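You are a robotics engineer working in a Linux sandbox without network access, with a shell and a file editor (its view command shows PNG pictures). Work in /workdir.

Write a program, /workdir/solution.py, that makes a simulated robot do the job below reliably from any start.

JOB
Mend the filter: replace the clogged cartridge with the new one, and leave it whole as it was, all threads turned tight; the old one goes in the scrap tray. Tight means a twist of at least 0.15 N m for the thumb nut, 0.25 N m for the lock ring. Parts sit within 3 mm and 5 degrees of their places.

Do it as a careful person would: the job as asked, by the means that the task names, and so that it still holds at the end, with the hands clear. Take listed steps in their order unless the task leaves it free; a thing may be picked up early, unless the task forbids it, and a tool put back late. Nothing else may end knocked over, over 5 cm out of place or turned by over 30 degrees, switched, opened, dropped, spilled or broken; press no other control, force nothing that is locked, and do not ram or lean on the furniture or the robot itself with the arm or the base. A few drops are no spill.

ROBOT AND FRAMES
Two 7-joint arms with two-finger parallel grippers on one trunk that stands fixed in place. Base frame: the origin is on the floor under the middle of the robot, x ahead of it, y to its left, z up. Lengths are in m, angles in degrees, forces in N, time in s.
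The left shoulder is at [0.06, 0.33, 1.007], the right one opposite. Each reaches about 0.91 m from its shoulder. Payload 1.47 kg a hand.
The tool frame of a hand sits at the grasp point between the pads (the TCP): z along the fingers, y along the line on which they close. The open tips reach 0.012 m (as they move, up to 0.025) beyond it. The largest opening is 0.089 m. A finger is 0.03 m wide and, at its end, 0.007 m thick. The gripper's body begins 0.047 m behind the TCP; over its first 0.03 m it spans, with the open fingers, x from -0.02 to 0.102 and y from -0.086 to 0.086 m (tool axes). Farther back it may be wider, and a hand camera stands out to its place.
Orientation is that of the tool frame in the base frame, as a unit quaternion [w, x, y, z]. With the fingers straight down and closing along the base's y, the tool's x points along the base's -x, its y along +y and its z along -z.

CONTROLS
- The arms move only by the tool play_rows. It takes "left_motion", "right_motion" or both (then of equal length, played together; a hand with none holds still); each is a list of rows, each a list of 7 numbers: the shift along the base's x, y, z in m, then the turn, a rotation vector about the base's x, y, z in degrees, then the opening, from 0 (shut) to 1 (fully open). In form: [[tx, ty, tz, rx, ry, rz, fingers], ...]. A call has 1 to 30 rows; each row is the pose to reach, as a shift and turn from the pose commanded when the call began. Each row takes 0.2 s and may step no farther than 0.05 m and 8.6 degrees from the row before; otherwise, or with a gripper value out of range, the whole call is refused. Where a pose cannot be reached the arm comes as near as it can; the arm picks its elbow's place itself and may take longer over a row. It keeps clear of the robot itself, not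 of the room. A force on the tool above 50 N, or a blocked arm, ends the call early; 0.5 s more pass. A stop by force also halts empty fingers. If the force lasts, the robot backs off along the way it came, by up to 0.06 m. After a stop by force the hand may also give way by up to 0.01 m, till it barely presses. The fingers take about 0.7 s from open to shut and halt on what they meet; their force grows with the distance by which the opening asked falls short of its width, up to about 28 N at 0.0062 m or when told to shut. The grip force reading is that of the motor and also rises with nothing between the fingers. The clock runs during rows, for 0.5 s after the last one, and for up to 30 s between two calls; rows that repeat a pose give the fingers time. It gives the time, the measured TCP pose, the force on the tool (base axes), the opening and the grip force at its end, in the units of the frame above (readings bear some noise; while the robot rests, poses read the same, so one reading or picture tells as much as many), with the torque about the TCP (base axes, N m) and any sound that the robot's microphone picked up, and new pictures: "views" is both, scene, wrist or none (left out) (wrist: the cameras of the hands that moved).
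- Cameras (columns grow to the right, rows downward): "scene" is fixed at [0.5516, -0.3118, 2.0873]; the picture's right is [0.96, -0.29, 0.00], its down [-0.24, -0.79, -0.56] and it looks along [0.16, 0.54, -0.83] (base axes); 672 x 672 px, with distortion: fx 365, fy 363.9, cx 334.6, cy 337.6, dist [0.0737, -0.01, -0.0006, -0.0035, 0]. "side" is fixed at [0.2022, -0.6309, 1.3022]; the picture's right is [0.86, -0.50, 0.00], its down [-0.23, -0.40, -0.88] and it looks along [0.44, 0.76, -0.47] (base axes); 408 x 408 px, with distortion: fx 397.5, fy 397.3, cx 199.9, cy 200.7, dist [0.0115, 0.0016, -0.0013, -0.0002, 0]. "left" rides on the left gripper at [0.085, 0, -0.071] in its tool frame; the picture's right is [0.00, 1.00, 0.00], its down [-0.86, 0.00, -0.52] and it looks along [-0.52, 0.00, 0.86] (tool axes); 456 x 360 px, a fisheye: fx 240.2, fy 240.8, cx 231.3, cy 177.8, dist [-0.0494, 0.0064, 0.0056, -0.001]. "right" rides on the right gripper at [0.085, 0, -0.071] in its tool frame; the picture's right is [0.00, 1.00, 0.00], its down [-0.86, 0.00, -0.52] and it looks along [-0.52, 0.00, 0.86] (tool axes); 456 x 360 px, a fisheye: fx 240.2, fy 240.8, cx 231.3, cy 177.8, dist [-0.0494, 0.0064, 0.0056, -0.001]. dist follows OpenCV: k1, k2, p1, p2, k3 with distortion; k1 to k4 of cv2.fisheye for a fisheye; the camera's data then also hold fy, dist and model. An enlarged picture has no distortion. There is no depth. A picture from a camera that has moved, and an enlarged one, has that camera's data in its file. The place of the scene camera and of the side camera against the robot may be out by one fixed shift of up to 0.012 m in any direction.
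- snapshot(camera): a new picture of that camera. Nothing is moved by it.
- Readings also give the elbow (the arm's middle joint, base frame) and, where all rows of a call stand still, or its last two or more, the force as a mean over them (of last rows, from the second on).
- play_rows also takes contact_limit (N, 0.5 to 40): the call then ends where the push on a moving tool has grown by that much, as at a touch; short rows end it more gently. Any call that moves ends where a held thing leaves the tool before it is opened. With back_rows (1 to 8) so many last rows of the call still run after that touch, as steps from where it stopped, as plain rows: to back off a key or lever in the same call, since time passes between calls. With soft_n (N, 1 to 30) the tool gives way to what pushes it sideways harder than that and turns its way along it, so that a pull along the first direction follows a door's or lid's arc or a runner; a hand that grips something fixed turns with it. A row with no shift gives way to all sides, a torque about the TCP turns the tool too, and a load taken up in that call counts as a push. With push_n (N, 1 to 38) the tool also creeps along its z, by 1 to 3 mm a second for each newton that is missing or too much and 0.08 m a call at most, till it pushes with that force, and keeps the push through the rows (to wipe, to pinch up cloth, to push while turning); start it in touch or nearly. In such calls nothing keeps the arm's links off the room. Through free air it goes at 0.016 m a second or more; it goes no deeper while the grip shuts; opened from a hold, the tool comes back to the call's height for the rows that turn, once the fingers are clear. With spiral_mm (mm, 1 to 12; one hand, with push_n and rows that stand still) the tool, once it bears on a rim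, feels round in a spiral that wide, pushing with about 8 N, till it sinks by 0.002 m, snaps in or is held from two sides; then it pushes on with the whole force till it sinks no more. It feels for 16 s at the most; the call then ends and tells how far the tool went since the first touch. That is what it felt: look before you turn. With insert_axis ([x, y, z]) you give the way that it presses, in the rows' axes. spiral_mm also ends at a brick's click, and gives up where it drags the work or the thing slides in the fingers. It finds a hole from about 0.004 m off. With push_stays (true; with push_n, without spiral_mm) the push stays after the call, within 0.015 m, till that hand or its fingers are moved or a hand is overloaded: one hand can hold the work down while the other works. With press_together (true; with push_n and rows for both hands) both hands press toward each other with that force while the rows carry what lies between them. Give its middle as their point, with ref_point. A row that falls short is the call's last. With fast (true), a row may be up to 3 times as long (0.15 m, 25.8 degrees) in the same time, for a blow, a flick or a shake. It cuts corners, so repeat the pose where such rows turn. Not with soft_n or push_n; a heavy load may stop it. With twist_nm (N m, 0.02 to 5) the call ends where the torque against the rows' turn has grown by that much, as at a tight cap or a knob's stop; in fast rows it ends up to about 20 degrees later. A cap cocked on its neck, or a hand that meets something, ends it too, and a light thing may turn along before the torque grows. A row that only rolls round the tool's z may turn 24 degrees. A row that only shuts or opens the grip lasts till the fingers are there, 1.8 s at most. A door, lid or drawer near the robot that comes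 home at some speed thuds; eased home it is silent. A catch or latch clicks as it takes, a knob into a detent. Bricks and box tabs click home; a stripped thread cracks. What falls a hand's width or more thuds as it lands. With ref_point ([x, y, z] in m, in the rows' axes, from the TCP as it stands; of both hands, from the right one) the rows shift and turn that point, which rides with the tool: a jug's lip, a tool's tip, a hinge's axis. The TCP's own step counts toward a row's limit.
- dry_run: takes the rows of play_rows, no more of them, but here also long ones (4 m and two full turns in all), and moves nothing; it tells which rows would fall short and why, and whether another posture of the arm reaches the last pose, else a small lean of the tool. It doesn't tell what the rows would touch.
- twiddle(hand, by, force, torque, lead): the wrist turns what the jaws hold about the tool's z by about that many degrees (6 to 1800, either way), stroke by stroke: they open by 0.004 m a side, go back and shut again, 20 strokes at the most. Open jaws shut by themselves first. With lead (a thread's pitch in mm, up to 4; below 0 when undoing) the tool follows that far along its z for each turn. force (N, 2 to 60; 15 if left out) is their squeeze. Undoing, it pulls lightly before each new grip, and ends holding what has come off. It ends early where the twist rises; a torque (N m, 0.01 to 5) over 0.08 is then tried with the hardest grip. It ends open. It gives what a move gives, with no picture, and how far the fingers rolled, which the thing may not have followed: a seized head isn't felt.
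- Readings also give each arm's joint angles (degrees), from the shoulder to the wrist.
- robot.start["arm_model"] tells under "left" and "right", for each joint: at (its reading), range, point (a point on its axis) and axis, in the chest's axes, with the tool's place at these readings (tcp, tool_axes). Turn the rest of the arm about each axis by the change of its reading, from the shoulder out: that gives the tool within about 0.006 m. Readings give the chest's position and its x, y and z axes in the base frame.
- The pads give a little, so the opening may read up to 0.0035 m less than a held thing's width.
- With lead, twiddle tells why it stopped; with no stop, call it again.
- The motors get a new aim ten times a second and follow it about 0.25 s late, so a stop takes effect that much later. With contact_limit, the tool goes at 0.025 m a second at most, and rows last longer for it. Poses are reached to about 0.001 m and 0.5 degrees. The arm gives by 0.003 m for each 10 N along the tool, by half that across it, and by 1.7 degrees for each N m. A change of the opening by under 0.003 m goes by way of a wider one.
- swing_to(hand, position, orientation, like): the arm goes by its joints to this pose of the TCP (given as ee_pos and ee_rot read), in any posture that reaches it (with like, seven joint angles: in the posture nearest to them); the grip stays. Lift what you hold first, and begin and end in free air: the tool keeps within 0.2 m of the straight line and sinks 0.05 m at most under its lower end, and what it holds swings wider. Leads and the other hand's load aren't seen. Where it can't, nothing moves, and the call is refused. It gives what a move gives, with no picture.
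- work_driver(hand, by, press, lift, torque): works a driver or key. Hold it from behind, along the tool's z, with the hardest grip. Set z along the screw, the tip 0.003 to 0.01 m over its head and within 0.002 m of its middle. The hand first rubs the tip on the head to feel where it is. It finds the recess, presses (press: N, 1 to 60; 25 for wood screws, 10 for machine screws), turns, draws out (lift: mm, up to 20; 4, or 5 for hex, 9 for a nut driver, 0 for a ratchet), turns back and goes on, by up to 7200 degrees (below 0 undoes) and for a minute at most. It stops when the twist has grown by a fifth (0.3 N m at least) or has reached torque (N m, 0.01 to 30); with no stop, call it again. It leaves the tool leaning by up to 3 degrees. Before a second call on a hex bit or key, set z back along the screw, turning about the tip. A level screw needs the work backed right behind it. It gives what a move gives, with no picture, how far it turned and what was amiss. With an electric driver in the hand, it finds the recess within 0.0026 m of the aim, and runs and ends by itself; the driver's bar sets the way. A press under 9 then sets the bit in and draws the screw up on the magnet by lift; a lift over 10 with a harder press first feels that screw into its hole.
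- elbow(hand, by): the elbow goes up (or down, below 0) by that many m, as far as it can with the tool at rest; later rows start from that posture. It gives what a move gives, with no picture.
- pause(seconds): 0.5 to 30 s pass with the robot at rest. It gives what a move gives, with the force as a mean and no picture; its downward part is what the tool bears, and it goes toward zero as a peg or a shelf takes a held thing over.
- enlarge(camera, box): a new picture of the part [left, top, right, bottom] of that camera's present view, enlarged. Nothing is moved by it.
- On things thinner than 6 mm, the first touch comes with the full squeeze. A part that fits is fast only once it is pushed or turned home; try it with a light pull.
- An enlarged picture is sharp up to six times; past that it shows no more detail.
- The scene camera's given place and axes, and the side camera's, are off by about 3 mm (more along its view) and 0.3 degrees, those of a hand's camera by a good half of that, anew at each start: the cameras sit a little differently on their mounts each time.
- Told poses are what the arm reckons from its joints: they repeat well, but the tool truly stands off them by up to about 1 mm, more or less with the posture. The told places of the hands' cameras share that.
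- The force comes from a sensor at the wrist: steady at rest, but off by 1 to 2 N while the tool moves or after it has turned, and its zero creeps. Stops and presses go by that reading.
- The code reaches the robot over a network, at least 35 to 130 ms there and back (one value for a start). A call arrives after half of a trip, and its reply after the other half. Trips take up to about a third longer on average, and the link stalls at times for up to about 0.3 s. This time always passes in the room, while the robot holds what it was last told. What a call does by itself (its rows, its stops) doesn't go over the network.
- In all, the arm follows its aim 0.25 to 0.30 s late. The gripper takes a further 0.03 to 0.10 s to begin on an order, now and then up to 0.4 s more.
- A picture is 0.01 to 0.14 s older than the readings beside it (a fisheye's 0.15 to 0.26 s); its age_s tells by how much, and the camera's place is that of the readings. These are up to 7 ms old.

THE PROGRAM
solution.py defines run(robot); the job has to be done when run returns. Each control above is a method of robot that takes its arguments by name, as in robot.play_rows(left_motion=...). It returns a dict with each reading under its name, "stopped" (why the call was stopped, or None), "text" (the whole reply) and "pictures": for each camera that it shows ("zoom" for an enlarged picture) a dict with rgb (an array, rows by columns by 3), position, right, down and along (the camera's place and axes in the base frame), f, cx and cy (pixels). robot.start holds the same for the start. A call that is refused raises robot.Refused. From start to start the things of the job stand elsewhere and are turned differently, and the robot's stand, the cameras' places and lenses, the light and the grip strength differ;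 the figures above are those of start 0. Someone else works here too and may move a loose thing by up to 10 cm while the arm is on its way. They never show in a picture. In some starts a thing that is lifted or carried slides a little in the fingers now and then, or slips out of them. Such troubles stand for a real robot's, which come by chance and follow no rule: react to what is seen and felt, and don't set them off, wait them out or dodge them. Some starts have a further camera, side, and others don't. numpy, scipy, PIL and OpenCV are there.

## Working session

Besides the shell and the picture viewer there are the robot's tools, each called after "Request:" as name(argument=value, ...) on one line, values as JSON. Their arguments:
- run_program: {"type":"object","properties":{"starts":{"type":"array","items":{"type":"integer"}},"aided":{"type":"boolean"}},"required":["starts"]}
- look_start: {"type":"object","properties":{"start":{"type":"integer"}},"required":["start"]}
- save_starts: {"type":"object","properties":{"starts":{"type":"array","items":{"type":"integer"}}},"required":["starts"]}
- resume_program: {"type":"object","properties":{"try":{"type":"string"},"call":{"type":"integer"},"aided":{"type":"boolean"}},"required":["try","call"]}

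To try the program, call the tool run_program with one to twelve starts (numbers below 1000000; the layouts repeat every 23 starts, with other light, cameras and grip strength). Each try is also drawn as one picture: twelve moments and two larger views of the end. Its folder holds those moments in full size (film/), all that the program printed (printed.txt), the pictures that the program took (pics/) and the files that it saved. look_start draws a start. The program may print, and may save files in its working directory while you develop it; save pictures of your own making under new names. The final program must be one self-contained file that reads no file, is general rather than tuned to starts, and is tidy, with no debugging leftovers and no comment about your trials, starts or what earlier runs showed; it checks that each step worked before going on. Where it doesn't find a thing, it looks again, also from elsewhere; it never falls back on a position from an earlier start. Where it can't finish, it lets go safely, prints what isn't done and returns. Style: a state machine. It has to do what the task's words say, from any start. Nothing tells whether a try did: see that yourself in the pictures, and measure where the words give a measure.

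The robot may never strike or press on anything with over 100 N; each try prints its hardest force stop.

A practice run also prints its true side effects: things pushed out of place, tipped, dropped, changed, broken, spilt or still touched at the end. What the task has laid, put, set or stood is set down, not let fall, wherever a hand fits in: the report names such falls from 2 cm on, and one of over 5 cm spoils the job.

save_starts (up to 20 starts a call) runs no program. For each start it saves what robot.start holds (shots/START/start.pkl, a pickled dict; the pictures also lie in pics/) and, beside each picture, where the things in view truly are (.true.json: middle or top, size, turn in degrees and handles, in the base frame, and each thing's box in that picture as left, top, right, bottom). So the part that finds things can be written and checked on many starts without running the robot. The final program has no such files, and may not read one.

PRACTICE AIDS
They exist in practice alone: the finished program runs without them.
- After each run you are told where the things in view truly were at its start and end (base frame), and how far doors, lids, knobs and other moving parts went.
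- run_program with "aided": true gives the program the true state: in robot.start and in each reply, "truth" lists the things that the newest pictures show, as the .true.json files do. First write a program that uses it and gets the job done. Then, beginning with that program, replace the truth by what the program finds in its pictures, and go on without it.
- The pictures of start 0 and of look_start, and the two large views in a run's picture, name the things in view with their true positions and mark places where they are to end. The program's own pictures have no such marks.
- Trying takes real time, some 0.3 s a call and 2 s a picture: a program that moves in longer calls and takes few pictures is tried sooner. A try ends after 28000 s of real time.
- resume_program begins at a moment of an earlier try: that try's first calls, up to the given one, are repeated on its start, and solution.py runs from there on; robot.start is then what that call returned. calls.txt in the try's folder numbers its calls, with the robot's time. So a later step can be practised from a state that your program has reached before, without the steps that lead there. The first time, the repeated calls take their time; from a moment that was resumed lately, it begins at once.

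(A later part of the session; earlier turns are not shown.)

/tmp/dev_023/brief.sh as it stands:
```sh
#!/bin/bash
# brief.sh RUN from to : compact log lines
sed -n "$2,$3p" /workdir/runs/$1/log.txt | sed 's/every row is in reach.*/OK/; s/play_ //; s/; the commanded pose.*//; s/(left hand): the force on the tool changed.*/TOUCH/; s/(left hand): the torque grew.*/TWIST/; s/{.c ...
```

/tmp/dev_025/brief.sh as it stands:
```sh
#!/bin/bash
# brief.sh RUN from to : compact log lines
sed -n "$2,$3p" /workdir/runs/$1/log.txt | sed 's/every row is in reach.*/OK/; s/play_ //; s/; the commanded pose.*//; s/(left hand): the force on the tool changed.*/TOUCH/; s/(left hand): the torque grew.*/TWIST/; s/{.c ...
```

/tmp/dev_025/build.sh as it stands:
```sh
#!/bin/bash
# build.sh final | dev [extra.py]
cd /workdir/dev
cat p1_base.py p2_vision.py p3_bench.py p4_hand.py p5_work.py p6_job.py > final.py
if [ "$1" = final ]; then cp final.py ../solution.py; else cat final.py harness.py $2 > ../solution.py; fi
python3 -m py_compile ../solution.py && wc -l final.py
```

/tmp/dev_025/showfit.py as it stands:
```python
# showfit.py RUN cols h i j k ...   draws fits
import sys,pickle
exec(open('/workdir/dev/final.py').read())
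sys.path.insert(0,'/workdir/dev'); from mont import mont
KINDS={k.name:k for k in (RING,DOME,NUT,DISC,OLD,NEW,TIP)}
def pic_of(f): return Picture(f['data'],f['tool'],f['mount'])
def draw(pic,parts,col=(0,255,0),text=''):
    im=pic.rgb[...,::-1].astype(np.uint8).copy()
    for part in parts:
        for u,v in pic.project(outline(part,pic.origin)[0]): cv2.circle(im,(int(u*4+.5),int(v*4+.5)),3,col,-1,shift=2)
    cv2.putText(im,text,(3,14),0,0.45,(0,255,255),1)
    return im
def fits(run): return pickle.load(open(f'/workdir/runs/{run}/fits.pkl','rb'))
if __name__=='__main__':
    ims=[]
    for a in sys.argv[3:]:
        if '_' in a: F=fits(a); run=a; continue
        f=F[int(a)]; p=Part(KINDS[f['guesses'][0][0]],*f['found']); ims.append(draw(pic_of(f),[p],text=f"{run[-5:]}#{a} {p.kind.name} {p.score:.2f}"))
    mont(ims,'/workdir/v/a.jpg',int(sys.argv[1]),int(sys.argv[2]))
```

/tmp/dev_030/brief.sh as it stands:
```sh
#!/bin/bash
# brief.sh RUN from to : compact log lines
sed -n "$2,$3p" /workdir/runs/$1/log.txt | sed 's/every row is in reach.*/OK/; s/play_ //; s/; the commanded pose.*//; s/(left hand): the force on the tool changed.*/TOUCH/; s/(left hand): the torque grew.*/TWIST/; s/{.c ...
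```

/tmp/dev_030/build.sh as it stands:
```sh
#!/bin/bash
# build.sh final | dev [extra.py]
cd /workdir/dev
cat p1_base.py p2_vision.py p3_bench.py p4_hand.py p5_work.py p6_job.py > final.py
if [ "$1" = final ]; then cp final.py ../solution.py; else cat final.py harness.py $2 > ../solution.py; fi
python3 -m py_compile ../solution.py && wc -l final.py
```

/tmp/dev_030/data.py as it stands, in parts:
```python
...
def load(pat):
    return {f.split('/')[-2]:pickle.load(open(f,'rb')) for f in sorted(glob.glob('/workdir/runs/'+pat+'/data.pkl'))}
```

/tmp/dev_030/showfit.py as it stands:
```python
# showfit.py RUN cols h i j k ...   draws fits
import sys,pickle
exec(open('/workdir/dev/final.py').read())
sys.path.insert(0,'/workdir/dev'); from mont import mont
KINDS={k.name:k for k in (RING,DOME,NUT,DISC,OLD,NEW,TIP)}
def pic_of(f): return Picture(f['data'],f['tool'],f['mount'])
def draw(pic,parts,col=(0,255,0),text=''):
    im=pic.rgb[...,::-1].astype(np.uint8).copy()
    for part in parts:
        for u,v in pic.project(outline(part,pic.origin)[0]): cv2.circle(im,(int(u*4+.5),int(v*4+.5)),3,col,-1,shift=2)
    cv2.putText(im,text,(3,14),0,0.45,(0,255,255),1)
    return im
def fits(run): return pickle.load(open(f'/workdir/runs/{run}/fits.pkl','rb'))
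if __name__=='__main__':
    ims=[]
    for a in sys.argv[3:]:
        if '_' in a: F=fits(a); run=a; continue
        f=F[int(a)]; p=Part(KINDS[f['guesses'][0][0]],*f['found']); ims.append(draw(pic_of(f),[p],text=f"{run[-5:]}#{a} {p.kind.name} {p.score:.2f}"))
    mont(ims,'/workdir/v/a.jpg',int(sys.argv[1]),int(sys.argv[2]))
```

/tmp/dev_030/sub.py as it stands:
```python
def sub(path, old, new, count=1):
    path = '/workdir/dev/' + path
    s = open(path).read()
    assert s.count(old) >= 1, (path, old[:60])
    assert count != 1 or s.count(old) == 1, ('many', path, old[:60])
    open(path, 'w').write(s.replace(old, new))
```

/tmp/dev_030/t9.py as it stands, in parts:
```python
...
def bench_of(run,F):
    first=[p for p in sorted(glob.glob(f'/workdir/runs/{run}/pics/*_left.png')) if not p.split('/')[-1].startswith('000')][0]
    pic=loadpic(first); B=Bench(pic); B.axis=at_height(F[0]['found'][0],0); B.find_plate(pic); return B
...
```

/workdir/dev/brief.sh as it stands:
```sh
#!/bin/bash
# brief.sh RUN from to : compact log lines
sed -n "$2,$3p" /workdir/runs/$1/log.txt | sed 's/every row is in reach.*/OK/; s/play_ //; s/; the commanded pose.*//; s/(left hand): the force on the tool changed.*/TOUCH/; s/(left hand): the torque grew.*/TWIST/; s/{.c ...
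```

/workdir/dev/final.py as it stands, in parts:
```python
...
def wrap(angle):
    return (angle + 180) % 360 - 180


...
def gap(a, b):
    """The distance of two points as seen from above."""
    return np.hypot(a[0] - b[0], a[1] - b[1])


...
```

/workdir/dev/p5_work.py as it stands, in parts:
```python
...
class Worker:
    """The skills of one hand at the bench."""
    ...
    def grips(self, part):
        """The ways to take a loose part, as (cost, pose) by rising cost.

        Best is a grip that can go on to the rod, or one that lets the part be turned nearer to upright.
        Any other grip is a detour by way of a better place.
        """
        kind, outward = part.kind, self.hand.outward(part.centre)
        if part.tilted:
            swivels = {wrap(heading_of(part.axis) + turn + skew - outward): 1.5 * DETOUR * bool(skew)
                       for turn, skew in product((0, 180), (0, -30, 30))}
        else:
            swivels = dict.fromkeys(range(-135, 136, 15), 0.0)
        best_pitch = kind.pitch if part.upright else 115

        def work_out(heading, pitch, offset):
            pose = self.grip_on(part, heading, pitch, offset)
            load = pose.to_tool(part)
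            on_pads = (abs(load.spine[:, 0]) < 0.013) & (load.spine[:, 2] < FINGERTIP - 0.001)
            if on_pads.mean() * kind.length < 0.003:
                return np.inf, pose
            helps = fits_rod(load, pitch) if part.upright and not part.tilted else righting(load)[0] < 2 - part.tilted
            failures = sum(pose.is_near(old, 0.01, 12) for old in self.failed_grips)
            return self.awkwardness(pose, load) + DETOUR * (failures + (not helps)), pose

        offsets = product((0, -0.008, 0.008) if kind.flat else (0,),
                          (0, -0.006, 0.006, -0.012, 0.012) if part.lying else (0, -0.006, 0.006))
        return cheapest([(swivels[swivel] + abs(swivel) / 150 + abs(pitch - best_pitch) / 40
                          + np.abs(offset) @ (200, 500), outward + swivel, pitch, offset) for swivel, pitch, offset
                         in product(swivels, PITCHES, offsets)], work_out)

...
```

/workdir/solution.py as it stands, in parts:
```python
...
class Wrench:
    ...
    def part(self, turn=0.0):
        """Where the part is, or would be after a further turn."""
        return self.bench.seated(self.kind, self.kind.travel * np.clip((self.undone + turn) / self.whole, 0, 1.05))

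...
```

```bash
cd /workdir; W=200 dev/brief.sh 031_start86 543 575 | grep -v "enlar\|snaps\|set_opening<overview\|dry_r.*OK"; grep -n "rake" runs/031_start86/log.txt | sed -n '1,200p' | awk -F: '$1>543' | cut -c1-200 | sed 's/ q=\[[^]]*\]//; s/, /,/g' | head -30
```

```text
===== park_disc t 690.8 call 382
383 swing swing<go_aloft<overview<candidates t=691.5 p=[0.53,0.1803,1.1203] h=-0.1 a=59.7 F=[0.2,0.2,0.0] Tz=-0.02 w=0.0129
      FIT#126 end disc c=[0.6588 0.3197 0.7545] tilt=0 hd=0 score=0.26 moved=17.7 true=[0.682,0.211,0.766] tilt 0 err=[-23.2 108.7 -11.5] 0.1s
      FIT#127 end disc c=[0.6761 0.3175 0.7665] tilt=86 hd=139 score=0.43 moved=20.7 true=[0.682,0.211,0.766] tilt 0 err=[ -5.9 106.5   0.5] 0.5s
      FIT#128 end disc c=[0.6619 0.3234 0.764 ] tilt=38 hd=39 score=0.38 moved=21.4 true=[0.682,0.211,0.766] tilt 0 err=[-20.1 112.4  -2. ] 0.8s
      FIT#129 end disc c=[0.6828 0.2113 0.7665] tilt=0 hd=0 score=0.66 moved=11.1 true=[0.682,0.211,0.766] tilt 0 err=[0.8 0.3 0.5] 0.2s
      FIT#130 end disc c=[0.6756 0.2414 0.7782] tilt=93 hd=51 score=0.37 moved=23.3 true=[0.682,0.211,0.766] tilt 0 err=[-6.4 30.4 12.2] 0.5s
      FIT#131 end disc c=[0.6818 0.2111 0.772 ] tilt=18 hd=-159 score=0.69 moved=10.6 true=[0.682,0.211,0.766] tilt 0 err=[-0.2  0.1  6. ] 0.6s
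388 swing swing<go_aloft<overview<candidates t=701.9 p=[0.53,0.1803,1.1203] h=-0.1 a=59.7 F=[0.0,0.5,0.1] Tz=-0.03 w=0.0889
      FIT#132 end disc c=[0.6579 0.3201 0.7545] tilt=0 hd=0 score=0.28 moved=16.4 true=[0.682,0.211,0.766] tilt 0 err=[-24.1 109.1 -11.5] 0.2s
      FIT#133 end disc c=[0.6491 0.3209 0.7664] tilt=86 hd=148 score=0.40 moved=21.7 true=[0.682,0.211,0.766] tilt 0 err=[-32.9 109.9   0.4] 0.6s
      FIT#134 end disc c=[0.6575 0.3244 0.7641] tilt=37 hd=161 score=0.34 moved=22.2 true=[0.682,0.211,0.766] tilt 0 err=[-24.5 113.4  -1.9] 0.7s
      FIT#135 end disc c=[0.6828 0.2113 0.7665] tilt=0 hd=0 score=0.65 moved=14.4 true=[0.682,0.211,0.766] tilt 0 err=[0.8 0.3 0.5] 0.2s
      FIT#136 end disc c=[0.671  0.2068 0.7783] tilt=88 hd=29 score=0.36 moved=22.7 true=[0.682,0.211,0.766] tilt 0 err=[-11.   -4.2  12.3] 0.3s
      FIT#137 end disc c=[0.6817 0.2111 0.772 ] tilt=18 hd=-158 score=0.68 moved=13.9 true=[0.682,0.211,0.766] tilt 0 err=[-0.3  0.1  6. ] 0.5s
      FIT#138 end disc c=[0.6864 0.277  0.7545] tilt=0 hd=0 score=0.18 moved=12.6 true=[0.682,0.211,0.766] tilt 0 err=[  4.4  66.  -11.5] 0.2s
      FIT#139 end disc c=[0.6762 0.2613 0.7665] tilt=92 hd=71 score=0.26 moved=21.9 true=[0.682,0.211,0.766] tilt 0 err=[-5.8 50.3  0.5] 0.5s
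      FIT#140 end disc c=[0.6746 0.2793 0.7605] tilt=23 hd=-162 score=0.20 moved=23.3 true=[0.682,0.211,0.766] tilt 0 err=[-7.4 68.3 -5.5] 1.0s
      FIT#141 end disc c=[0.673  0.2585 0.7545] tilt=0 hd=0 score=0.18 moved=21.8 true=[0.682,0.211,0.766] tilt 0 err=[ -9.   47.5 -11.5] 0.4s
      FIT#142 end disc c=[0.6665 0.2437 0.7663] tilt=89 hd=121 score=0.40 moved=19.1 true=[0.682,0.211,0.766] tilt 0 err=[-15.5  32.7   0.3] 0.9s
      FIT#143 end disc c=[0.6714 0.2433 0.7639] tilt=38 hd=-32 score=0.36 moved=23.1 true=[0.682,0.211,0.766] tilt 0 err=[-10.6  32.3  -2.1] 1.8s
      FIT#144 end disc c=[1.0031 0.1867 0.7455] tilt=0 hd=0 score=0.19 moved=23.7 true=[0.682,0.211,0.766] tilt 0 err=[321.1 -24.3 -20.5] 0.1s
      FIT#145 end disc c=[0.9779 0.1898 0.7571] tilt=93 hd=77 score=0.26 moved=23.4 true=[0.682,0.211,0.766] tilt 0 err=[295.9 -21.2  -8.9] 0.5s
557:390 enlar look<candidates<search<rake {'camera': 'left','box': [141,100,201,160]}
561:391 enlar look<candidates<search<rake {'camera': 'left','box': [180,82,240,142]}
565:392 enlar look<candidates<search<rake {'camera': 'left','box': [156,80,216,140]}
569:393 enlar look<candidates<search<rake {'camera': 'left','box': [165,102,225,162]}
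573:394 enlar look<candidates<search<rake {'camera': 'left','box': [189,0,249,60]}
577:395 enlar look<candidates<search<rake {'camera': 'left','box': [132,80,192,140]}
583:398 enlar look<candidates<search<rake {'camera': 'left','box': [293,111,353,171]}
587:399 enlar look<candidates<search<rake {'camera': 'left','box': [240,55,300,115]}
591:400 enlar look<candidates<search<rake {'camera': 'left','box': [309,98,369,158]}
595:401 enlar look<candidates<search<rake {'camera': 'left','box': [325,90,385,150]}
601:404 enlar look<candidates<search<rake {'camera': 'left','box': [171,132,231,192]}
605:405 enlar look<candidates<search<rake {'camera': 'left','box': [38,118,98,178]}
609:406 enlar look<candidates<search<rake {'camera': 'left','box': [136,100,196,160]}
613:407 enlar look<candidates<search<rake {'camera': 'left','box': [142,77,202,137]}
617:408 enlar look<candidates<search<rake {'camera': 'left','box': [202,94,262,154]}
621:409 enlar look<candidates<search<rake {'camera': 'left','box': [53,115,113,175]}
627:412 enlar look<candidates<search<rake {'camera': 'left','box': [183,40,243,100]}
636:416 enlar look<candidates<search<rake {'camera': 'left','box': [141,97,201,157]}
640:417 enlar look<candidates<search<rake {'camera': 'left','box': [178,81,238,141]}
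644:418 enlar look<candidates<search<rake {'camera': 'left','box': [191,0,251,60]}
648:419 enlar look<candidates<search<rake {'camera': 'left','box': [155,76,215,136]}
652:420 enlar look<candidates<search<rake {'camera': 'left','box': [165,102,225,162]}
656:421 enlar look<candidates<search<rake {'camera': 'left','box': [132,77,192,137]}
662:424 enlar look<candidates<search<rake {'camera': 'left','box': [295,112,355,172]}
666:425 enlar look<candidates<search<rake {'camera': 'left','box': [240,56,300,116]}
670:426 enlar look<candidates<search<rake {'camera': 'left','box': [311,99,371,159]}
676:429 enlar look<candidates<search<rake {'camera': 'left','box': [44,118,104,178]}
680:430 enlar look<candidates<search<rake {'camera': 'left','box': [167,131,227,191]}
684:431 enlar look<candidates<search<rake {'camera': 'left','box': [137,100,197,160]}
688:432 enlar look<candidates<search<rake {'camera': 'left','box': [148,78,208,138]}
```

```bash
cd /workdir; ls runs/031_start86/pics | sed -n 1,400p | awk -F_ '$1>=196 && $1<=222' | tr '\n' ' '; python3 - <<'E'
import pickle
F=pickle.load(open('/workdir/runs/031_start86/fits.pkl','rb'))
for k,t in F[30]['truth'].items(): print(k,{a:t[a] for a in t if a in('centre','size','turn','tilt','yaw')})
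E
```

```text
198_zoom.json 198_zoom.png 201_zoom.json 201_zoom.png 212_zoom.json 212_zoom.png 219_zoom.json 219_zoom.png filter head {'centre': [0.681, 0.162, 0.829], 'size': [0.16, 0.11, 0.161], 'yaw': -54.0, 'tilt': 0}
new cartridge {'centre': [0.773, 0.351, 0.785], 'size': [0.035, 0.033, 0.072], 'yaw': 3.0, 'tilt': 0}
end disc {'centre': [0.681, 0.162, 0.893], 'size': [0.034, 0.032, 0.01], 'yaw': -54.0, 'tilt': 0}
filter dome {'centre': [0.657, 0.321, 0.804], 'size': [0.051, 0.05, 0.111], 'yaw': -34.0, 'tilt': 0}
thumb nut {'centre': [0.644, 0.259, 0.761], 'size': [0.025, 0.025, 0.012], 'yaw': -13.0, 'tilt': 90}
lock ring {'centre': [0.657, 0.321, 0.758], 'size': [0.059, 0.059, 0.019], 'yaw': 45.0, 'tilt': 0}
clogged cartridge {'centre': [0.681, 0.162, 0.852], 'size': [0.035, 0.033, 0.072], 'yaw': -54.0, 'tilt': 0}
filter scrap {'size': [0.124, 0.104], 'yaw': -92.0}
filter board {'centre': [0.691, 0.124, 0.744], 'size': [0.64, 0.27, 0.009], 'yaw': -92.0, 'tilt': 0}
scrap tray {'centre': [0.682, -0.116, 0.764], 'size': [0.13, 0.11, 0.03], 'yaw': -92.0, 'tilt': 0}
```

```bash
cd /workdir; ls runs/031_start86/pics | grep png | sed -n 12,40p | tr '\n' ' '; python3 - <<'E'
import pickle, numpy as np
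from PIL import Image
F=pickle.load(open('/workdir/runs/031_start86/fits.pkl','rb'))
ims=[Image.fromarray(F[i]['data']['rgb']).resize((400,400)) for i in (28,30,34)]
W=Image.new('RGB',(1200,400))
for i,m in enumerate(ims): W.paste(m,(400*i,0))
W.save('/workdir/v/a.jpg')
E
```

```text
025_zoom.png 098_zoom.png 1000_zoom.png 1001_zoom.png 1002_zoom.png 1004_left.png 1005_zoom.png 1010_zoom.png 1015_left.png 1016_zoom.png 1017_zoom.png 1018_zoom.png 1019_zoom.png 1020_zoom.png 1022_left.png 1023_zoom.png 1025_zoom.png 1027_left.png 1028_zoom.png 1029_zoom.png 1030_zoom.png 1031_zoom.png 1032_zoom.png 1033_zoom.png 1035_left.png 1036_zoom.png 1037_zoom.png 1042_zoom.png 1047_left.png 
```

View /workdir/v/a.jpg

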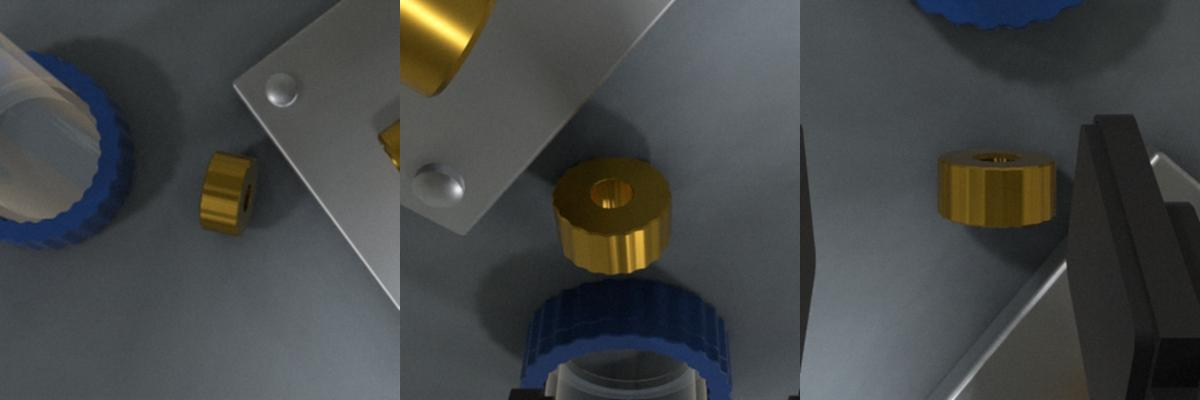

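```bash
cd /workdir/dev; sed -n 1,60p t11.py; grep -l find_plate t*.py; cat data.py | head -60; sed -n 1,140p p2_vision.py
```

```text
# planner coverage for dropped parts
import sys,glob,time; sys.path.insert(0,'/workdir/dev')
from t9 import *
def mock(run):
    F=fits(run); B=bench_of(run,F); h=Hand.__new__(Hand); h.shoulder=np.array([.06,.33,1.007]); h.load=None
    w=Worker(h); w.bench=B; return w,B
def best(w,part):
    t=time.time(); r=next(w.grips(part),None)
    return (None if r is None else (round(r[0],1),round(wrap(r[1].heading)),r[1].pitch,(r[1].to_tool(part).centre[:2]*1000).round().tolist())),round(time.time()-t,1)
if __name__=='__main__':
    w,B=mock('019_start62'); print(best(w,Part(OLD,np.array([.701,.024,.769]),direction(79))))
    w,B=mock('019_start67'); print(best(w,Part(NUT,np.array([.642,.068,.759]),UP)))
    w,B=mock('019_start60'); print(best(w,Part(NUT,np.array([.629,-.0227,.761]),direction(151))))
    rng=np.random.default_rng(0)
    for kind in (NUT,DISC,NEW,DOME):
        for lying in (0,1):
            n=ok=0; T=0; bad=[]
            while n<25:
                w,B=mock(rng.choice(['019_start62','019_start67','019_start60','019_start65'])) if n%5==0 else (w,B)
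                p=B.axis+rng.uniform(.03,.2)*direction(rng.uniform(0,360))
                part=B.resting(kind,p,direction(rng.uniform(0,360)) if lying else UP)
                if B.clearance(part)<0: continue
                r,t=best(w,part); n+=1; ok+=r is not None; T=max(T,t)
                if r is None: bad.append((round(1000*B.clearance(part)),round(gap(p,w.hand.shoulder),2)))
            print(kind.name,lying,ok,'/',n,'max t',T,bad)
t4.py
t9.py
import pickle,glob,sys
sys.path.insert(0,'/workdir/dev')
def load(pat):
    return {f.split('/')[-2]:pickle.load(open(f,'rb')) for f in sorted(glob.glob('/workdir/runs/'+pat+'/data.pkl'))}
# ---------------------------------------------------------------------------------------------
# Pictures and the fitting of round parts to their edges
# ---------------------------------------------------------------------------------------------

class Picture:
    """A hand camera's picture. mount is the camera's shift and turn from its told place, in tool axes."""

    def __init__(self, data, tool_axes, mount):
        self.data, self.tool_axes = data, tool_axes
        self.remount(mount)

    def remount(self, mount):
        shift, turn = mount.reshape(2, 3) @ self.tool_axes.T
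        self.origin = self.data["position"] + shift
        self.axes = Rotation.from_rotvec(turn).apply([self.data[key] for key in ("right", "down", "along")])

    @cached_property
    def rgb(self):
        return np.asarray(self.data["rgb"], np.float32)

    def project(self, points):
        local = (np.asarray(points) - self.origin) @ self.axes.T
        flat = local[..., :2] / np.maximum(local[..., 2:], 1e-3)
        if self.data.get("model") == "fisheye":
            radius = np.linalg.norm(flat, axis=-1, keepdims=True) + 1e-12
            angle = np.arctan(radius)
            flat = flat / radius * angle * np.polyval([*self.data["dist"][::-1], 1], angle ** 2)
        return flat * [self.data["f"], self.data.get("fy", self.data["f"])] + [self.data["cx"], self.data["cy"]]

    def scale(self, point):
        """Pixels for a millimetre at that point."""
        side = across(unit(point - self.origin))
        return np.mean([np.linalg.norm(self.project(point + 0.001 * s) - self.project(point)) for s in side])

    def behind(self, point, z):
        """The point at height z that lies on the same line of sight."""
        return self.origin + (point - self.origin) * (z - self.origin[2]) / (point[2] - self.origin[2])

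    def inside(self, pixels):
        height, width = self.rgb.shape[:2]
        return ((pixels > 2) & (pixels < [width - 3, height - 3])).all(axis=-1)

    def shows(self, points):
        """Whether the points are in the picture, and not behind the open fingers or at the fisheye's rim."""
        right, down, along = np.moveaxis((points - self.origin) @ self.axes.T, -1, 0)
        return (down < 0.14 * along) & (np.hypot(right, down) < 1.35 * along) & self.inside(self.project(points))

    def sample(self, image, points):
        """The values of an image of this picture's size at a 2-D array of points in the room."""
        return cv2.remap(image, self.project(points).astype(np.float32), None, cv2.INTER_LINEAR)

    @cached_property
    def tones(self):
        """Warmth, greenness and brightness, on log scales, so that light shifts them evenly."""
        red, green, blue = np.log(cv2.GaussianBlur(self.rgb, (0, 0), 1.0) + 4).transpose(2, 0, 1)
        return np.dstack([red - blue, green - (red + blue) / 2, (red + green + blue) / 3])

    @cached_property
    def edges(self):
        """Edge points finer than a pixel, the angles of their normals and their strengths (0 to 1)."""
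        red, green, blue = cv2.GaussianBlur(self.rgb, (0, 0), 1.2).transpose(2, 0, 1)
        light = (red + green + blue) / 3
        layers = np.dstack([light, 0.8 * (red - blue), 0.8 * (green - (red + blue) / 2)])
        gx, gy = (cv2.Sobel(layers, cv2.CV_32F, *order) / 8 for order in ((1, 0), (0, 1)))
        xx, xy, yy = (gx * gx).sum(2), (gx * gy).sum(2), (gy * gy).sum(2)
        angle = np.arctan2(2 * xy, xx - yy) / 2
        size = np.sqrt((xx + yy + np.hypot(xx - yy, 2 * xy)) / 2)
        normal = np.dstack([np.cos(angle), np.sin(angle)])
        grid = np.dstack(np.indices(size.shape)[::-1]).astype(np.float32)
        ahead, behind = (cv2.remap(size, grid + s * normal, None, cv2.INTER_LINEAR) for s in (1, -1))
        noise = np.percentile(size, 30)
        keep = (size >= ahead) & (size > behind) & (size > 2.5 * noise)
        shift = (behind - ahead)[keep] / (2 * (ahead + behind - 2 * size)[keep])
        strength = size[keep] / (size[keep] + 2 * noise + 0.008 * light[keep])
        return grid[keep] + shift[:, None] * normal[keep], angle[keep], strength


class EdgeMatcher:
    """Finds the nearest edge of like direction in one picture; distances are in mm at the part."""

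    def __init__(self, picture, near):
        self.picture = picture
        self.scale = picture.scale(near)
        self.pixels, angles, strengths = picture.edges
        self.tree = cKDTree(self.keys(self.pixels, angles, 1 - strengths))

    def keys(self, pixels, angles, weakness):
        columns = np.broadcast_arrays(pixels[..., 0] / self.scale, pixels[..., 1] / self.scale,
                                      np.cos(2 * angles), np.sin(2 * angles), 1.2 * weakness)
        return np.stack(columns, axis=-1)

    def normals(self, points, tangents):
        along = self.picture.project(points + 1e-4 * tangents) - self.picture.project(points)
        return np.arctan2(along[:, 0], -along[:, 1])

    def agreement(self, points, angles, spread):
        """How well outline points (any array of them) lie on edges, each from 0 to 1."""
        distance, _ = self.tree.query(self.keys(self.picture.project(points), angles, 0.0),
                                      distance_upper_bound=3 * spread)
        return np.exp(-0.5 * (distance / spread) ** 2)

    def pairs(self, points, tangents, spread):
        """For each outline point: the edge point, the outline's normal and the pair's weight."""
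        pixels, angles = self.picture.project(points), self.normals(points, tangents)
        distance, index = self.tree.query(self.keys(pixels, angles, 0.0))
        normal = np.stack([np.cos(angles), np.sin(angles)], axis=1)
        miss = ((self.pixels[index] - pixels) * normal).sum(1) / self.scale
        weight = np.exp(-0.5 * (miss / spread) ** 2 - 0.5 * (distance / (spread + 0.6)) ** 2)
        return self.pixels[index], normal, weight * self.picture.inside(pixels)

    def backing(self, points, tangents):
        """How well an outline lies on edges, from 0 to 1. Edges that all run one way count for little."""
        _, normals, weights = self.pairs(points, tangents, 0.4)
        return np.sqrt(abs(np.linalg.det((normals.T * weights) @ normals) / np.linalg.det(normals.T @ normals)))


def outline(part, eye):
    """Points and tangents of the rims and flanks that are seen from the eye; a black part shows only its contour."""
    kind, (first, second) = part.kind, across(part.axis)
    turns = np.linspace(0, 2 * np.pi, 48, endpoint=False)[:, None]
    outward = np.cos(turns) * first + np.sin(turns) * second
    round_about = np.cross(part.axis, outward)
    sight = eye - part.centre
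    points, tangents = [], []
    for end in (1, -1):
        facing = end * sight @ part.axis > kind.length / 2 + 0.15 * np.linalg.norm(sight)
        near = outward @ sight > kind.radius
        seen = ~near | (kind.colour != "black") if facing else near
        points.append(part.point(end) + kind.radius * outward[seen])
        tangents.append(round_about[seen])
        if facing and kind.bore:
            points.append(part.point(end) + kind.bore * outward)
            tangents.append(round_about)
    sideways = sight - (sight @ part.axis) * part.axis
    cosine = kind.radius / np.linalg.norm(sideways)
    if cosine < 0.8 and kind.length:
        steps = np.linspace(-0.9, 0.9, int(kind.length / 0.003))[:, None]
        for side in (1, -1):
            flank = cosine * unit(sideways) + side * np.sqrt(1 - cosine ** 2) * np.cross(part.axis, unit(sideways))
            points.append(part.point(steps) + kind.radius * flank)
```

```bash
cd /workdir/dev; sed -n 1,50p t9.py
```

```text
# recognise on saved search pictures
import sys,glob,re; sys.path.insert(0,'/workdir/dev')
from showfit import *
from multiprocessing import Pool
import json
def loadpic(path):
    d=json.load(open(path[:-4]+'.json')); d={k:np.array(v) if isinstance(v,list) else v for k,v in d.items()}; d['rgb']=cv2.imread(path)[...,::-1].copy(); return Picture(d,np.eye(3),np.zeros(6))
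NAMES={'dome':'filter dome'}
def bench_of(run,F):
    first=[p for p in sorted(glob.glob(f'/workdir/runs/{run}/pics/*_left.png')) if not p.split('/')[-1].startswith('000')][0]
    pic=loadpic(first); B=Bench(pic); B.axis=at_height(F[0]['found'][0],0); B.find_plate(pic); return B
def one(run):
    F=fits(run); B=bench_of(run,F); w=Worker(None); w.bench=B; out=[]; seen=set()
    for i,f in enumerate(F):
        if len(f['guesses'])<5: continue
        kind=KINDS[f['guesses'][0][0]]; pic=pic_of(f); place=pic.behind(f['guesses'][0][1],B.level)
        key=(kind.name,*np.round(place[:2]/0.015))
        if key in seen: continue
        seen.add(key)
        B.parts={}
        for k in (DOME,NUT,DISC,OLD,NEW):
            t=f['truth'].get(NAMES.get(k.name,k.name))
            if t and t['tilt']<5 and k is not kind: B.parts[k]=Part(k,np.array(t['centre']),UP)
        p=w.recognise(kind,pic,place); t=f['truth'].get(NAMES.get(kind.name,kind.name)); c=np.array(t['centre'])
        out.append((gap(c,pic.behind(place,c[2]))<0.06 and c[2]>.7, run[-7:],i,kind.name,round(p.score,2),round(1000*np.linalg.norm(p.centre-c)),t['tilt'],int(p.lying)))
    return out
if __name__=='__main__':
    R=sum(Pool(8).map(one,[x.split('/')[-1] for x in sorted(glob.glob('/workdir/runs/'+sys.argv[1]))]),[])
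    for near in (True,False):
        print('TRUE' if near else 'FALSE')
        for k in KINDS:
            L=sorted([r for r in R if r[0]==near and r[3]==k],key=lambda r:r[4])
            if L: print(' ',k,' '.join(f"{r[4]}"+(f"/{r[5]}mm" if near else '')+('L' if r[7] else '')+(f"[{r[1][-2:]}#{r[2]}]" if (near and (r[4]<.45 or r[5]>5)) or (not near and r[4]>.25) else '') for r in L if near or r[4]>0), '' if near else f'({len(L)})')
```

```bash
cd /workdir/dev; ./build.sh dev x4.py; cat > t25.py <<'E'
import sys,glob; sys.path.insert(0,'/workdir/dev')
from t9 import *
def one(run):
    try:
        F=fits(run); B=bench_of(run,F); t=F[0]['truth'].get('filter head')
        if not t: return None
        return run, B.heading, round(wrap(2*(B.heading-t['yaw']))/2), round(1000*gap(B.axis,t['centre']),1)
    except Exception as e: return None
if __name__=='__main__':
    runs=[x.split('/')[-2] for x in sorted(glob.glob('/workdir/runs/0[123]*/fits.pkl')) if int(x.split('/')[-2][:3])>=17]
    R=[r for r in Pool(2).map(one,runs) if r]
    print(len(R)); print([r for r in R if abs(r[2])>3]); print([r for r in R if '86' in r[0]])
E
time python3 t25.py
```

```text
1815 final.py
53
[]
[('024_start86', 126, 0, np.float64(2.1)), ('031_start86', 126, 0, np.float64(2.3))]
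real	0m17.279s
user	0m22.290s
sys	0m7.538s
```

```bash
cd /workdir; PYTHONPATH=dev python3 - <<'E'
from sub import sub
sub('p5_work.py','''        offsets = product((0, -0.008, 0.008) if kind.flat else (0,),
                          (0, -0.006, 0.006, -0.012, 0.012) if part.lying else (0, -0.006, 0.006))
''','''        nudge = 0.009 if kind.flat else 0.012
        offsets = product((0, -0.008, 0.008) if kind.flat else (0,),
                          (0, -0.006, 0.006, -nudge, nudge) if part.lying else (0, -0.006, 0.006))
''')
E
echo "_CFG['calls'] = 650" >> dev/x4.py; dev/build.sh dev x4.py
```

```text
1816 final.py
```

Request:
run_program(starts=[86,88,90,91,87,83], aided=true)

```text
start 86: the program ran to its end; ended at 1009 s after 651 calls; force stops 0; side effects: none; picture: runs/032_start86/film.png
truly, at the start (base frame, m): filter head middle [0.68, 0.162, 0.829], turned -54.0 degrees; new cartridge middle [0.772, 0.351, 0.785], turned 3.0 degrees; end disc middle [0.68, 0.162, 0.893], turned -54.0 degrees; filter dome middle [0.68, 0.162, 0.866], turned -54.0 degrees; thumb nut middle [0.68, 0.162, 0.904], turned -54.0 degrees; lock ring middle [0.68, 0.162, 0.81], turned -54.0 degrees; clogged cartridge middle [0.68, 0.162, 0.852], turned -54.0 degrees; filter scrap top [0.681, -0.116, 0.753], turned -92.0 degrees
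truly, at the end (base frame, m): filter head middle [0.682, 0.162, 0.829], turned -54.0 degrees; new cartridge middle [0.773, 0.351, 0.785], turned 3.0 degrees; end disc middle [0.683, 0.21, 0.766], turned -132.0 degrees; filter dome middle [0.66, 0.32, 0.804], turned -40.0 degrees; thumb nut middle [0.62, 0.06, 0.755], turned 75.0 degrees; lock ring middle [0.66, 0.32, 0.758], turned 37.0 degrees; clogged cartridge middle [0.682, 0.162, 0.852], turned -54.0 degrees; filter scrap top [0.682, -0.116, 0.753], turned -92.0 degrees; filter board middle [0.691, 0.124, 0.744], turned -92.0 degrees
injected park_nut
PARK_NUT: the thumb nut slipped out
PARK_NUT: the thumb nut does not come free
UNDO_NUT: the thumb nut does not turn
injected park_disc
PARK_DISC: the end disc slipped out
PARK_DISC: the end disc cannot be reached
PARK_DISC: the end disc cannot be reached
PARK_DISC: the end disc cannot be reached
PARK_DISC: the end disc keeps eluding the hand
PARK_DISC: the end disc cannot be reached
CALL LIMIT
visits {'UNDO_NUT': 3, 'PARK_NUT': 3, 'PARK_DISC': 7} real 2122

start 88: the program ran to its end; ended at 870 s after 501 calls; force stops 0; side effects: filter nut on the floor; picture: runs/032_start88/film.png
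truly, at the start (base frame, m): filter head middle [0.62, 0.157, 0.829], turned -104.0 degrees; new cartridge middle [0.747, 0.458, 0.785], turned -51.0 degrees; end disc middle [0.62, 0.157, 0.893], turned -104.0 degrees; filter dome middle [0.62, 0.157, 0.866], turned -104.0 degrees; thumb nut middle [0.62, 0.157, 0.904], turned -104.0 degrees; lock ring middle [0.62, 0.157, 0.81], turned -104.0 degrees; clogged cartridge middle [0.62, 0.157, 0.852], turned -104.0 degrees; filter scrap top [0.677, -0.075, 0.753], turned -87.0 degrees
truly, at the end (base frame, m): filter head middle [0.622, 0.156, 0.829], turned -104.0 degrees; new cartridge middle [0.622, 0.156, 0.852], turned -80.0 degrees; end disc middle [0.622, 0.156, 0.893], turned -11.0 degrees; filter dome middle [0.679, 0.3, 0.804], turned -90.0 degrees; thumb nut middle [0.29, 0.225, 0.012], turned 179.0 degrees; lock ring middle [0.68, 0.3, 0.758], turned -13.0 degrees; clogged cartridge middle [0.679, -0.078, 0.789], turned -90.0 degrees; filter scrap top [0.678, -0.075, 0.753], turned -87.0 degrees; filter board middle [0.666, 0.165, 0.744], turned -87.0 degrees
injected park_nut
PARK_NUT: the thumb nut slipped out
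injected park_disc
PARK_DISC: the end disc slipped out
injected fit_disc
FIT_DISC: the end disc slipped out
injected fit_nut
FIT_NUT: the thumb nut slipped out
FIT_NUT: the thumb nut is nowhere to be seen
FIT_NUT: the thumb nut is nowhere to be seen
FIT_NUT: the thumb nut is nowhere to be seen
FIT_NUT: the thumb nut is nowhere to be seen
FIT_NUT: the thumb nut is nowhere to be seen
FIT_NUT: the thumb nut is nowhere to be seen
FIT_NUT: the thumb nut is nowhere to be seen
FIT_NUT: the thumb nut is nowhere to be seen
FIT_NUT: the thumb nut is nowhere to be seen
FIT_NUT: the thumb nut is nowhere to be seen
FIT_NUT: the thumb nut is nowhere to be seen
FIT_NUT: the thumb nut is nowhere to be seen
FIT_NUT: the thumb nut is nowhere to be seen
FIT_NUT: the thumb nut is nowhere to be seen
FIT_NUT: the thumb nut is nowhere to be seen
Gave up at FIT_NUT. Not done: tightening the thumb nut; putting the dome back; tightening the lock ring
visits {'PARK_NUT': 3, 'PARK_DISC': 2, 'FIT_DISC': 2, 'FIT_NUT': 16} real 1549

start 90: the program ran to its end; ended at 1267 s after 651 calls; force stops 0; side effects: filter nut is still touched; picture: runs/032_start90/film.png
truly, at the start (base frame, m): filter head middle [0.719, 0.28, 0.829], turned -130.0 degrees; new cartridge middle [0.824, 0.408, 0.785], turned -100.0 degrees; end disc middle [0.719, 0.28, 0.893], turned -130.0 degrees; filter dome middle [0.719, 0.28, 0.866], turned -130.0 degrees; thumb nut middle [0.719, 0.28, 0.904], turned -130.0 degrees; lock ring middle [0.719, 0.28, 0.81], turned -130.0 degrees; clogged cartridge middle [0.719, 0.28, 0.852], turned -130.0 degrees; filter scrap top [0.671, 0.095, 0.753], turned 70.0 degrees; scrap tray middle [0.671, 0.095, 0.764], turned 70.0 degrees
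truly, at the end (base frame, m): filter head middle [0.724, 0.285, 0.829], turned -130.0 degrees; new cartridge middle [0.724, 0.285, 0.852], turned -111.0 degrees; end disc middle [0.724, 0.286, 0.893], turned 69.0 degrees; filter dome middle [0.681, 0.42, 0.804], turned -117.0 degrees; thumb nut middle [0.722, 0.227, 0.767], turned 65.0 degrees; lock ring middle [0.68, 0.419, 0.758], turned -62.0 degrees; clogged cartridge middle [0.674, 0.096, 0.789], turned -147.0 degrees; filter scrap top [0.671, 0.095, 0.753], turned 70.0 degrees; filter board middle [0.714, 0.168, 0.744], turned -94.0 degrees; scrap tray middle [0.671, 0.095, 0.764], turned 70.0 degrees; filter leaflet middle [1.034, 0.196, 0.873], turned -79.0 degrees
injected park_nut
PARK_NUT: the thumb nut slipped out
PARK_NUT: the thumb nut does not come free
UNDO_NUT: the thumb nut does not turn
injected park_disc
PARK_DISC: the end disc slipped out
PARK_DISC: the end disc keeps eluding the hand
PARK_DISC: the end disc keeps eluding the hand
PARK_DISC: the end disc keeps eluding the hand
PARK_DISC: the end disc keeps eluding the hand
injected fit_disc
FIT_DISC: the end disc slipped out
injected fit_nut
FIT_NUT: the thumb nut slipped out
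CALL LIMIT
visits {'UNDO_NUT': 3, 'PARK_NUT': 3, 'PARK_DISC': 6, 'FIT_DISC': 5, 'FIT_NUT': 2} real 2433

start 91: the program ran to its end; ended at 992 s after 528 calls; force stops 0; side effects: none; picture: runs/032_start91/film.png
truly, at the start (base frame, m): filter head middle [0.629, 0.237, 0.829], turned -68.0 degrees; new cartridge middle [0.666, 0.435, 0.785], turned -76.0 degrees; end disc middle [0.629, 0.237, 0.893], turned -68.0 degrees; filter dome middle [0.629, 0.237, 0.866], turned -68.0 degrees; thumb nut middle [0.629, 0.237, 0.904], turned -68.0 degrees; lock ring middle [0.629, 0.237, 0.81], turned -68.0 degrees; clogged cartridge middle [0.629, 0.237, 0.852], turned -68.0 degrees; filter scrap top [0.644, -0.106, 0.753], turned -90.0 degrees; scrap tray middle [0.644, -0.106, 0.764], turned -90.0 degrees
truly, at the end (base frame, m): filter head middle [0.629, 0.236, 0.829], turned -68.0 degrees; new cartridge middle [0.629, 0.236, 0.852], turned -96.0 degrees; end disc middle [0.629, 0.237, 0.893], turned 97.0 degrees; filter dome middle [0.621, 0.079, 0.804], turned -83.0 degrees; thumb nut middle [0.629, 0.236, 0.904], turned -17.0 degrees; lock ring middle [0.621, 0.079, 0.758], turned -11.0 degrees; clogged cartridge middle [0.645, -0.107, 0.789], turned -81.0 degrees; filter scrap top [0.643, -0.106, 0.753], turned -90.0 degrees; filter board middle [0.645, 0.134, 0.744], turned -90.0 degrees; filter leaflet middle [0.912, 0.065, 0.873], turned -90.0 degrees; scrap tray middle [0.643, -0.106, 0.764], turned -90.0 degrees
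injected park_nut
PARK_NUT: the thumb nut slipped out
injected park_disc
PARK_DISC: the end disc slipped out
injected fit_disc
FIT_DISC: the end disc slipped out
injected fit_nut
FIT_NUT: the thumb nut slipped out
FIT_NUT: the thumb nut slipped out
FIT_NUT: the thumb nut slipped out
FIT_NUT: the thumb nut slipped out
The thumb nut was turned with 0.36 N m.
visits {'PARK_NUT': 2, 'PARK_DISC': 2, 'FIT_DISC': 3, 'FIT_NUT': 7} real 1925

start 87: the program ran to its end; ended at 1068 s after 603 calls; force stops 0; side effects: none; picture: runs/032_start87/film.png
truly, at the start (base frame, m): filter head middle [0.704, 0.107, 0.829], turned -112.0 degrees; new cartridge middle [0.821, 0.248, 0.785], turned -165.0 degrees; end disc middle [0.704, 0.107, 0.893], turned -112.0 degrees; filter dome middle [0.704, 0.107, 0.866], turned -112.0 degrees; thumb nut middle [0.704, 0.107, 0.904], turned -112.0 degrees; lock ring middle [0.704, 0.107, 0.81], turned -112.0 degrees; clogged cartridge middle [0.704, 0.107, 0.852], turned -112.0 degrees; filter scrap top [0.644, -0.2, 0.753], turned -98.0 degrees; scrap tray middle [0.644, -0.2, 0.764], turned -98.0 degrees
truly, at the end (base frame, m): filter head middle [0.706, 0.107, 0.829], turned -112.0 degrees; new cartridge middle [0.706, 0.108, 0.852], turned -178.0 degrees; end disc middle [0.706, 0.107, 0.893], turned 120.0 degrees; filter dome middle [0.681, 0.261, 0.804], turned -99.0 degrees; thumb nut middle [0.725, 0.167, 0.773], turned 166.0 degrees; lock ring middle [0.681, 0.26, 0.758], turned -25.0 degrees; clogged cartridge middle [0.646, -0.2, 0.789], turned -105.0 degrees; filter scrap top [0.645, -0.2, 0.753], turned -98.0 degrees; filter board middle [0.68, 0.037, 0.744], turned -98.0 degrees
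injected park_nut
PARK_NUT: the thumb nut slipped out
PARK_NUT: the thumb nut does not come free
UNDO_NUT: the thumb nut does not turn
injected park_disc
PARK_DISC: the end disc slipped out
injected fit_disc
FIT_DISC: the end disc slipped out
injected fit_nut
FIT_NUT: the thumb nut slipped out
FIT_NUT: the thumb nut cannot be reached
FIT_NUT: the thumb nut cannot be reached
FIT_NUT: the thumb nut cannot be reached
FIT_NUT: the thumb nut cannot be reached
FIT_NUT: the thumb nut cannot be reached
FIT_NUT: the thumb nut cannot be reached
FIT_NUT: the thumb nut cannot be reached
FIT_NUT: the thumb nut cannot be reached
FIT_NUT: the thumb nut cannot be reached
FIT_NUT: the thumb nut cannot be reached
FIT_NUT: the thumb nut cannot be reached
FIT_NUT: the thumb nut cannot be reached
FIT_NUT: the thumb nut cannot be reached
FIT_NUT: the thumb nut cannot be reached
FIT_NUT: the thumb nut cannot be reached
Gave up at FIT_NUT. Not done: tightening the thumb nut; putting the dome back; tightening the lock ring
visits {'UNDO_NUT': 3, 'PARK_NUT': 3, 'PARK_DISC': 2, 'FIT_DISC': 3, 'FIT_NUT': 16} real 2032

start 83: the program ran to its end; ended at 825 s after 437 calls; force stops 0; side effects: none; picture: runs/032_start83/film.png
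truly, at the start (base frame, m): filter head middle [0.667, 0.203, 0.829], turned -82.0 degrees; new cartridge middle [0.704, 0.448, 0.785], turned 42.0 degrees; end disc middle [0.667, 0.203, 0.893], turned -82.0 degrees; filter dome middle [0.667, 0.203, 0.866], turned -82.0 degrees; thumb nut middle [0.667, 0.203, 0.904], turned -82.0 degrees; lock ring middle [0.667, 0.203, 0.81], turned -82.0 degrees; clogged cartridge middle [0.667, 0.203, 0.852], turned -82.0 degrees; filter scrap top [0.647, -0.108, 0.753], turned -93.0 degrees
truly, at the end (base frame, m): filter head middle [0.667, 0.204, 0.829], turned -82.0 degrees; new cartridge middle [0.668, 0.204, 0.852], turned 64.0 degrees; end disc middle [0.668, 0.204, 0.893], turned -120.0 degrees; filter dome middle [0.62, 0.36, 0.804], turned -67.0 degrees; thumb nut middle [0.667, 0.204, 0.904], turned -170.0 degrees; lock ring middle [0.621, 0.36, 0.758], turned 7.0 degrees; clogged cartridge middle [0.648, -0.108, 0.789], turned -77.0 degrees; filter scrap top [0.647, -0.108, 0.753], turned -93.0 degrees; filter board middle [0.66, 0.132, 0.744], turned -93.0 degrees; filter leaflet middle [0.969, 0.176, 0.873], turned -79.0 degrees; scrap tray middle [0.647, -0.108, 0.764], turned -93.0 degrees
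injected park_nut
PARK_NUT: the thumb nut slipped out
injected park_disc
PARK_DISC: the end disc slipped out
injected fit_disc
FIT_DISC: the end disc slipped out
injected fit_nut
FIT_NUT: the thumb nut slipped out
FIT_NUT: it found no way there; nothing moved
The thumb nut was turned with 0.33 N m.
visits {'PARK_NUT': 2, 'PARK_DISC': 2, 'FIT_DISC': 3, 'FIT_NUT': 4} real 1496
```

```bash
cd /workdir; ls runs | tail -8; cmp solution.py dev/final.py; wc -l solution.py dev/final.py
```

```text
031_start90
031_start91
032_start83
032_start86
032_start87
032_start88
032_start90
032_start91
  1936 solution.py
  1816 dev/final.py
  3752 total
```

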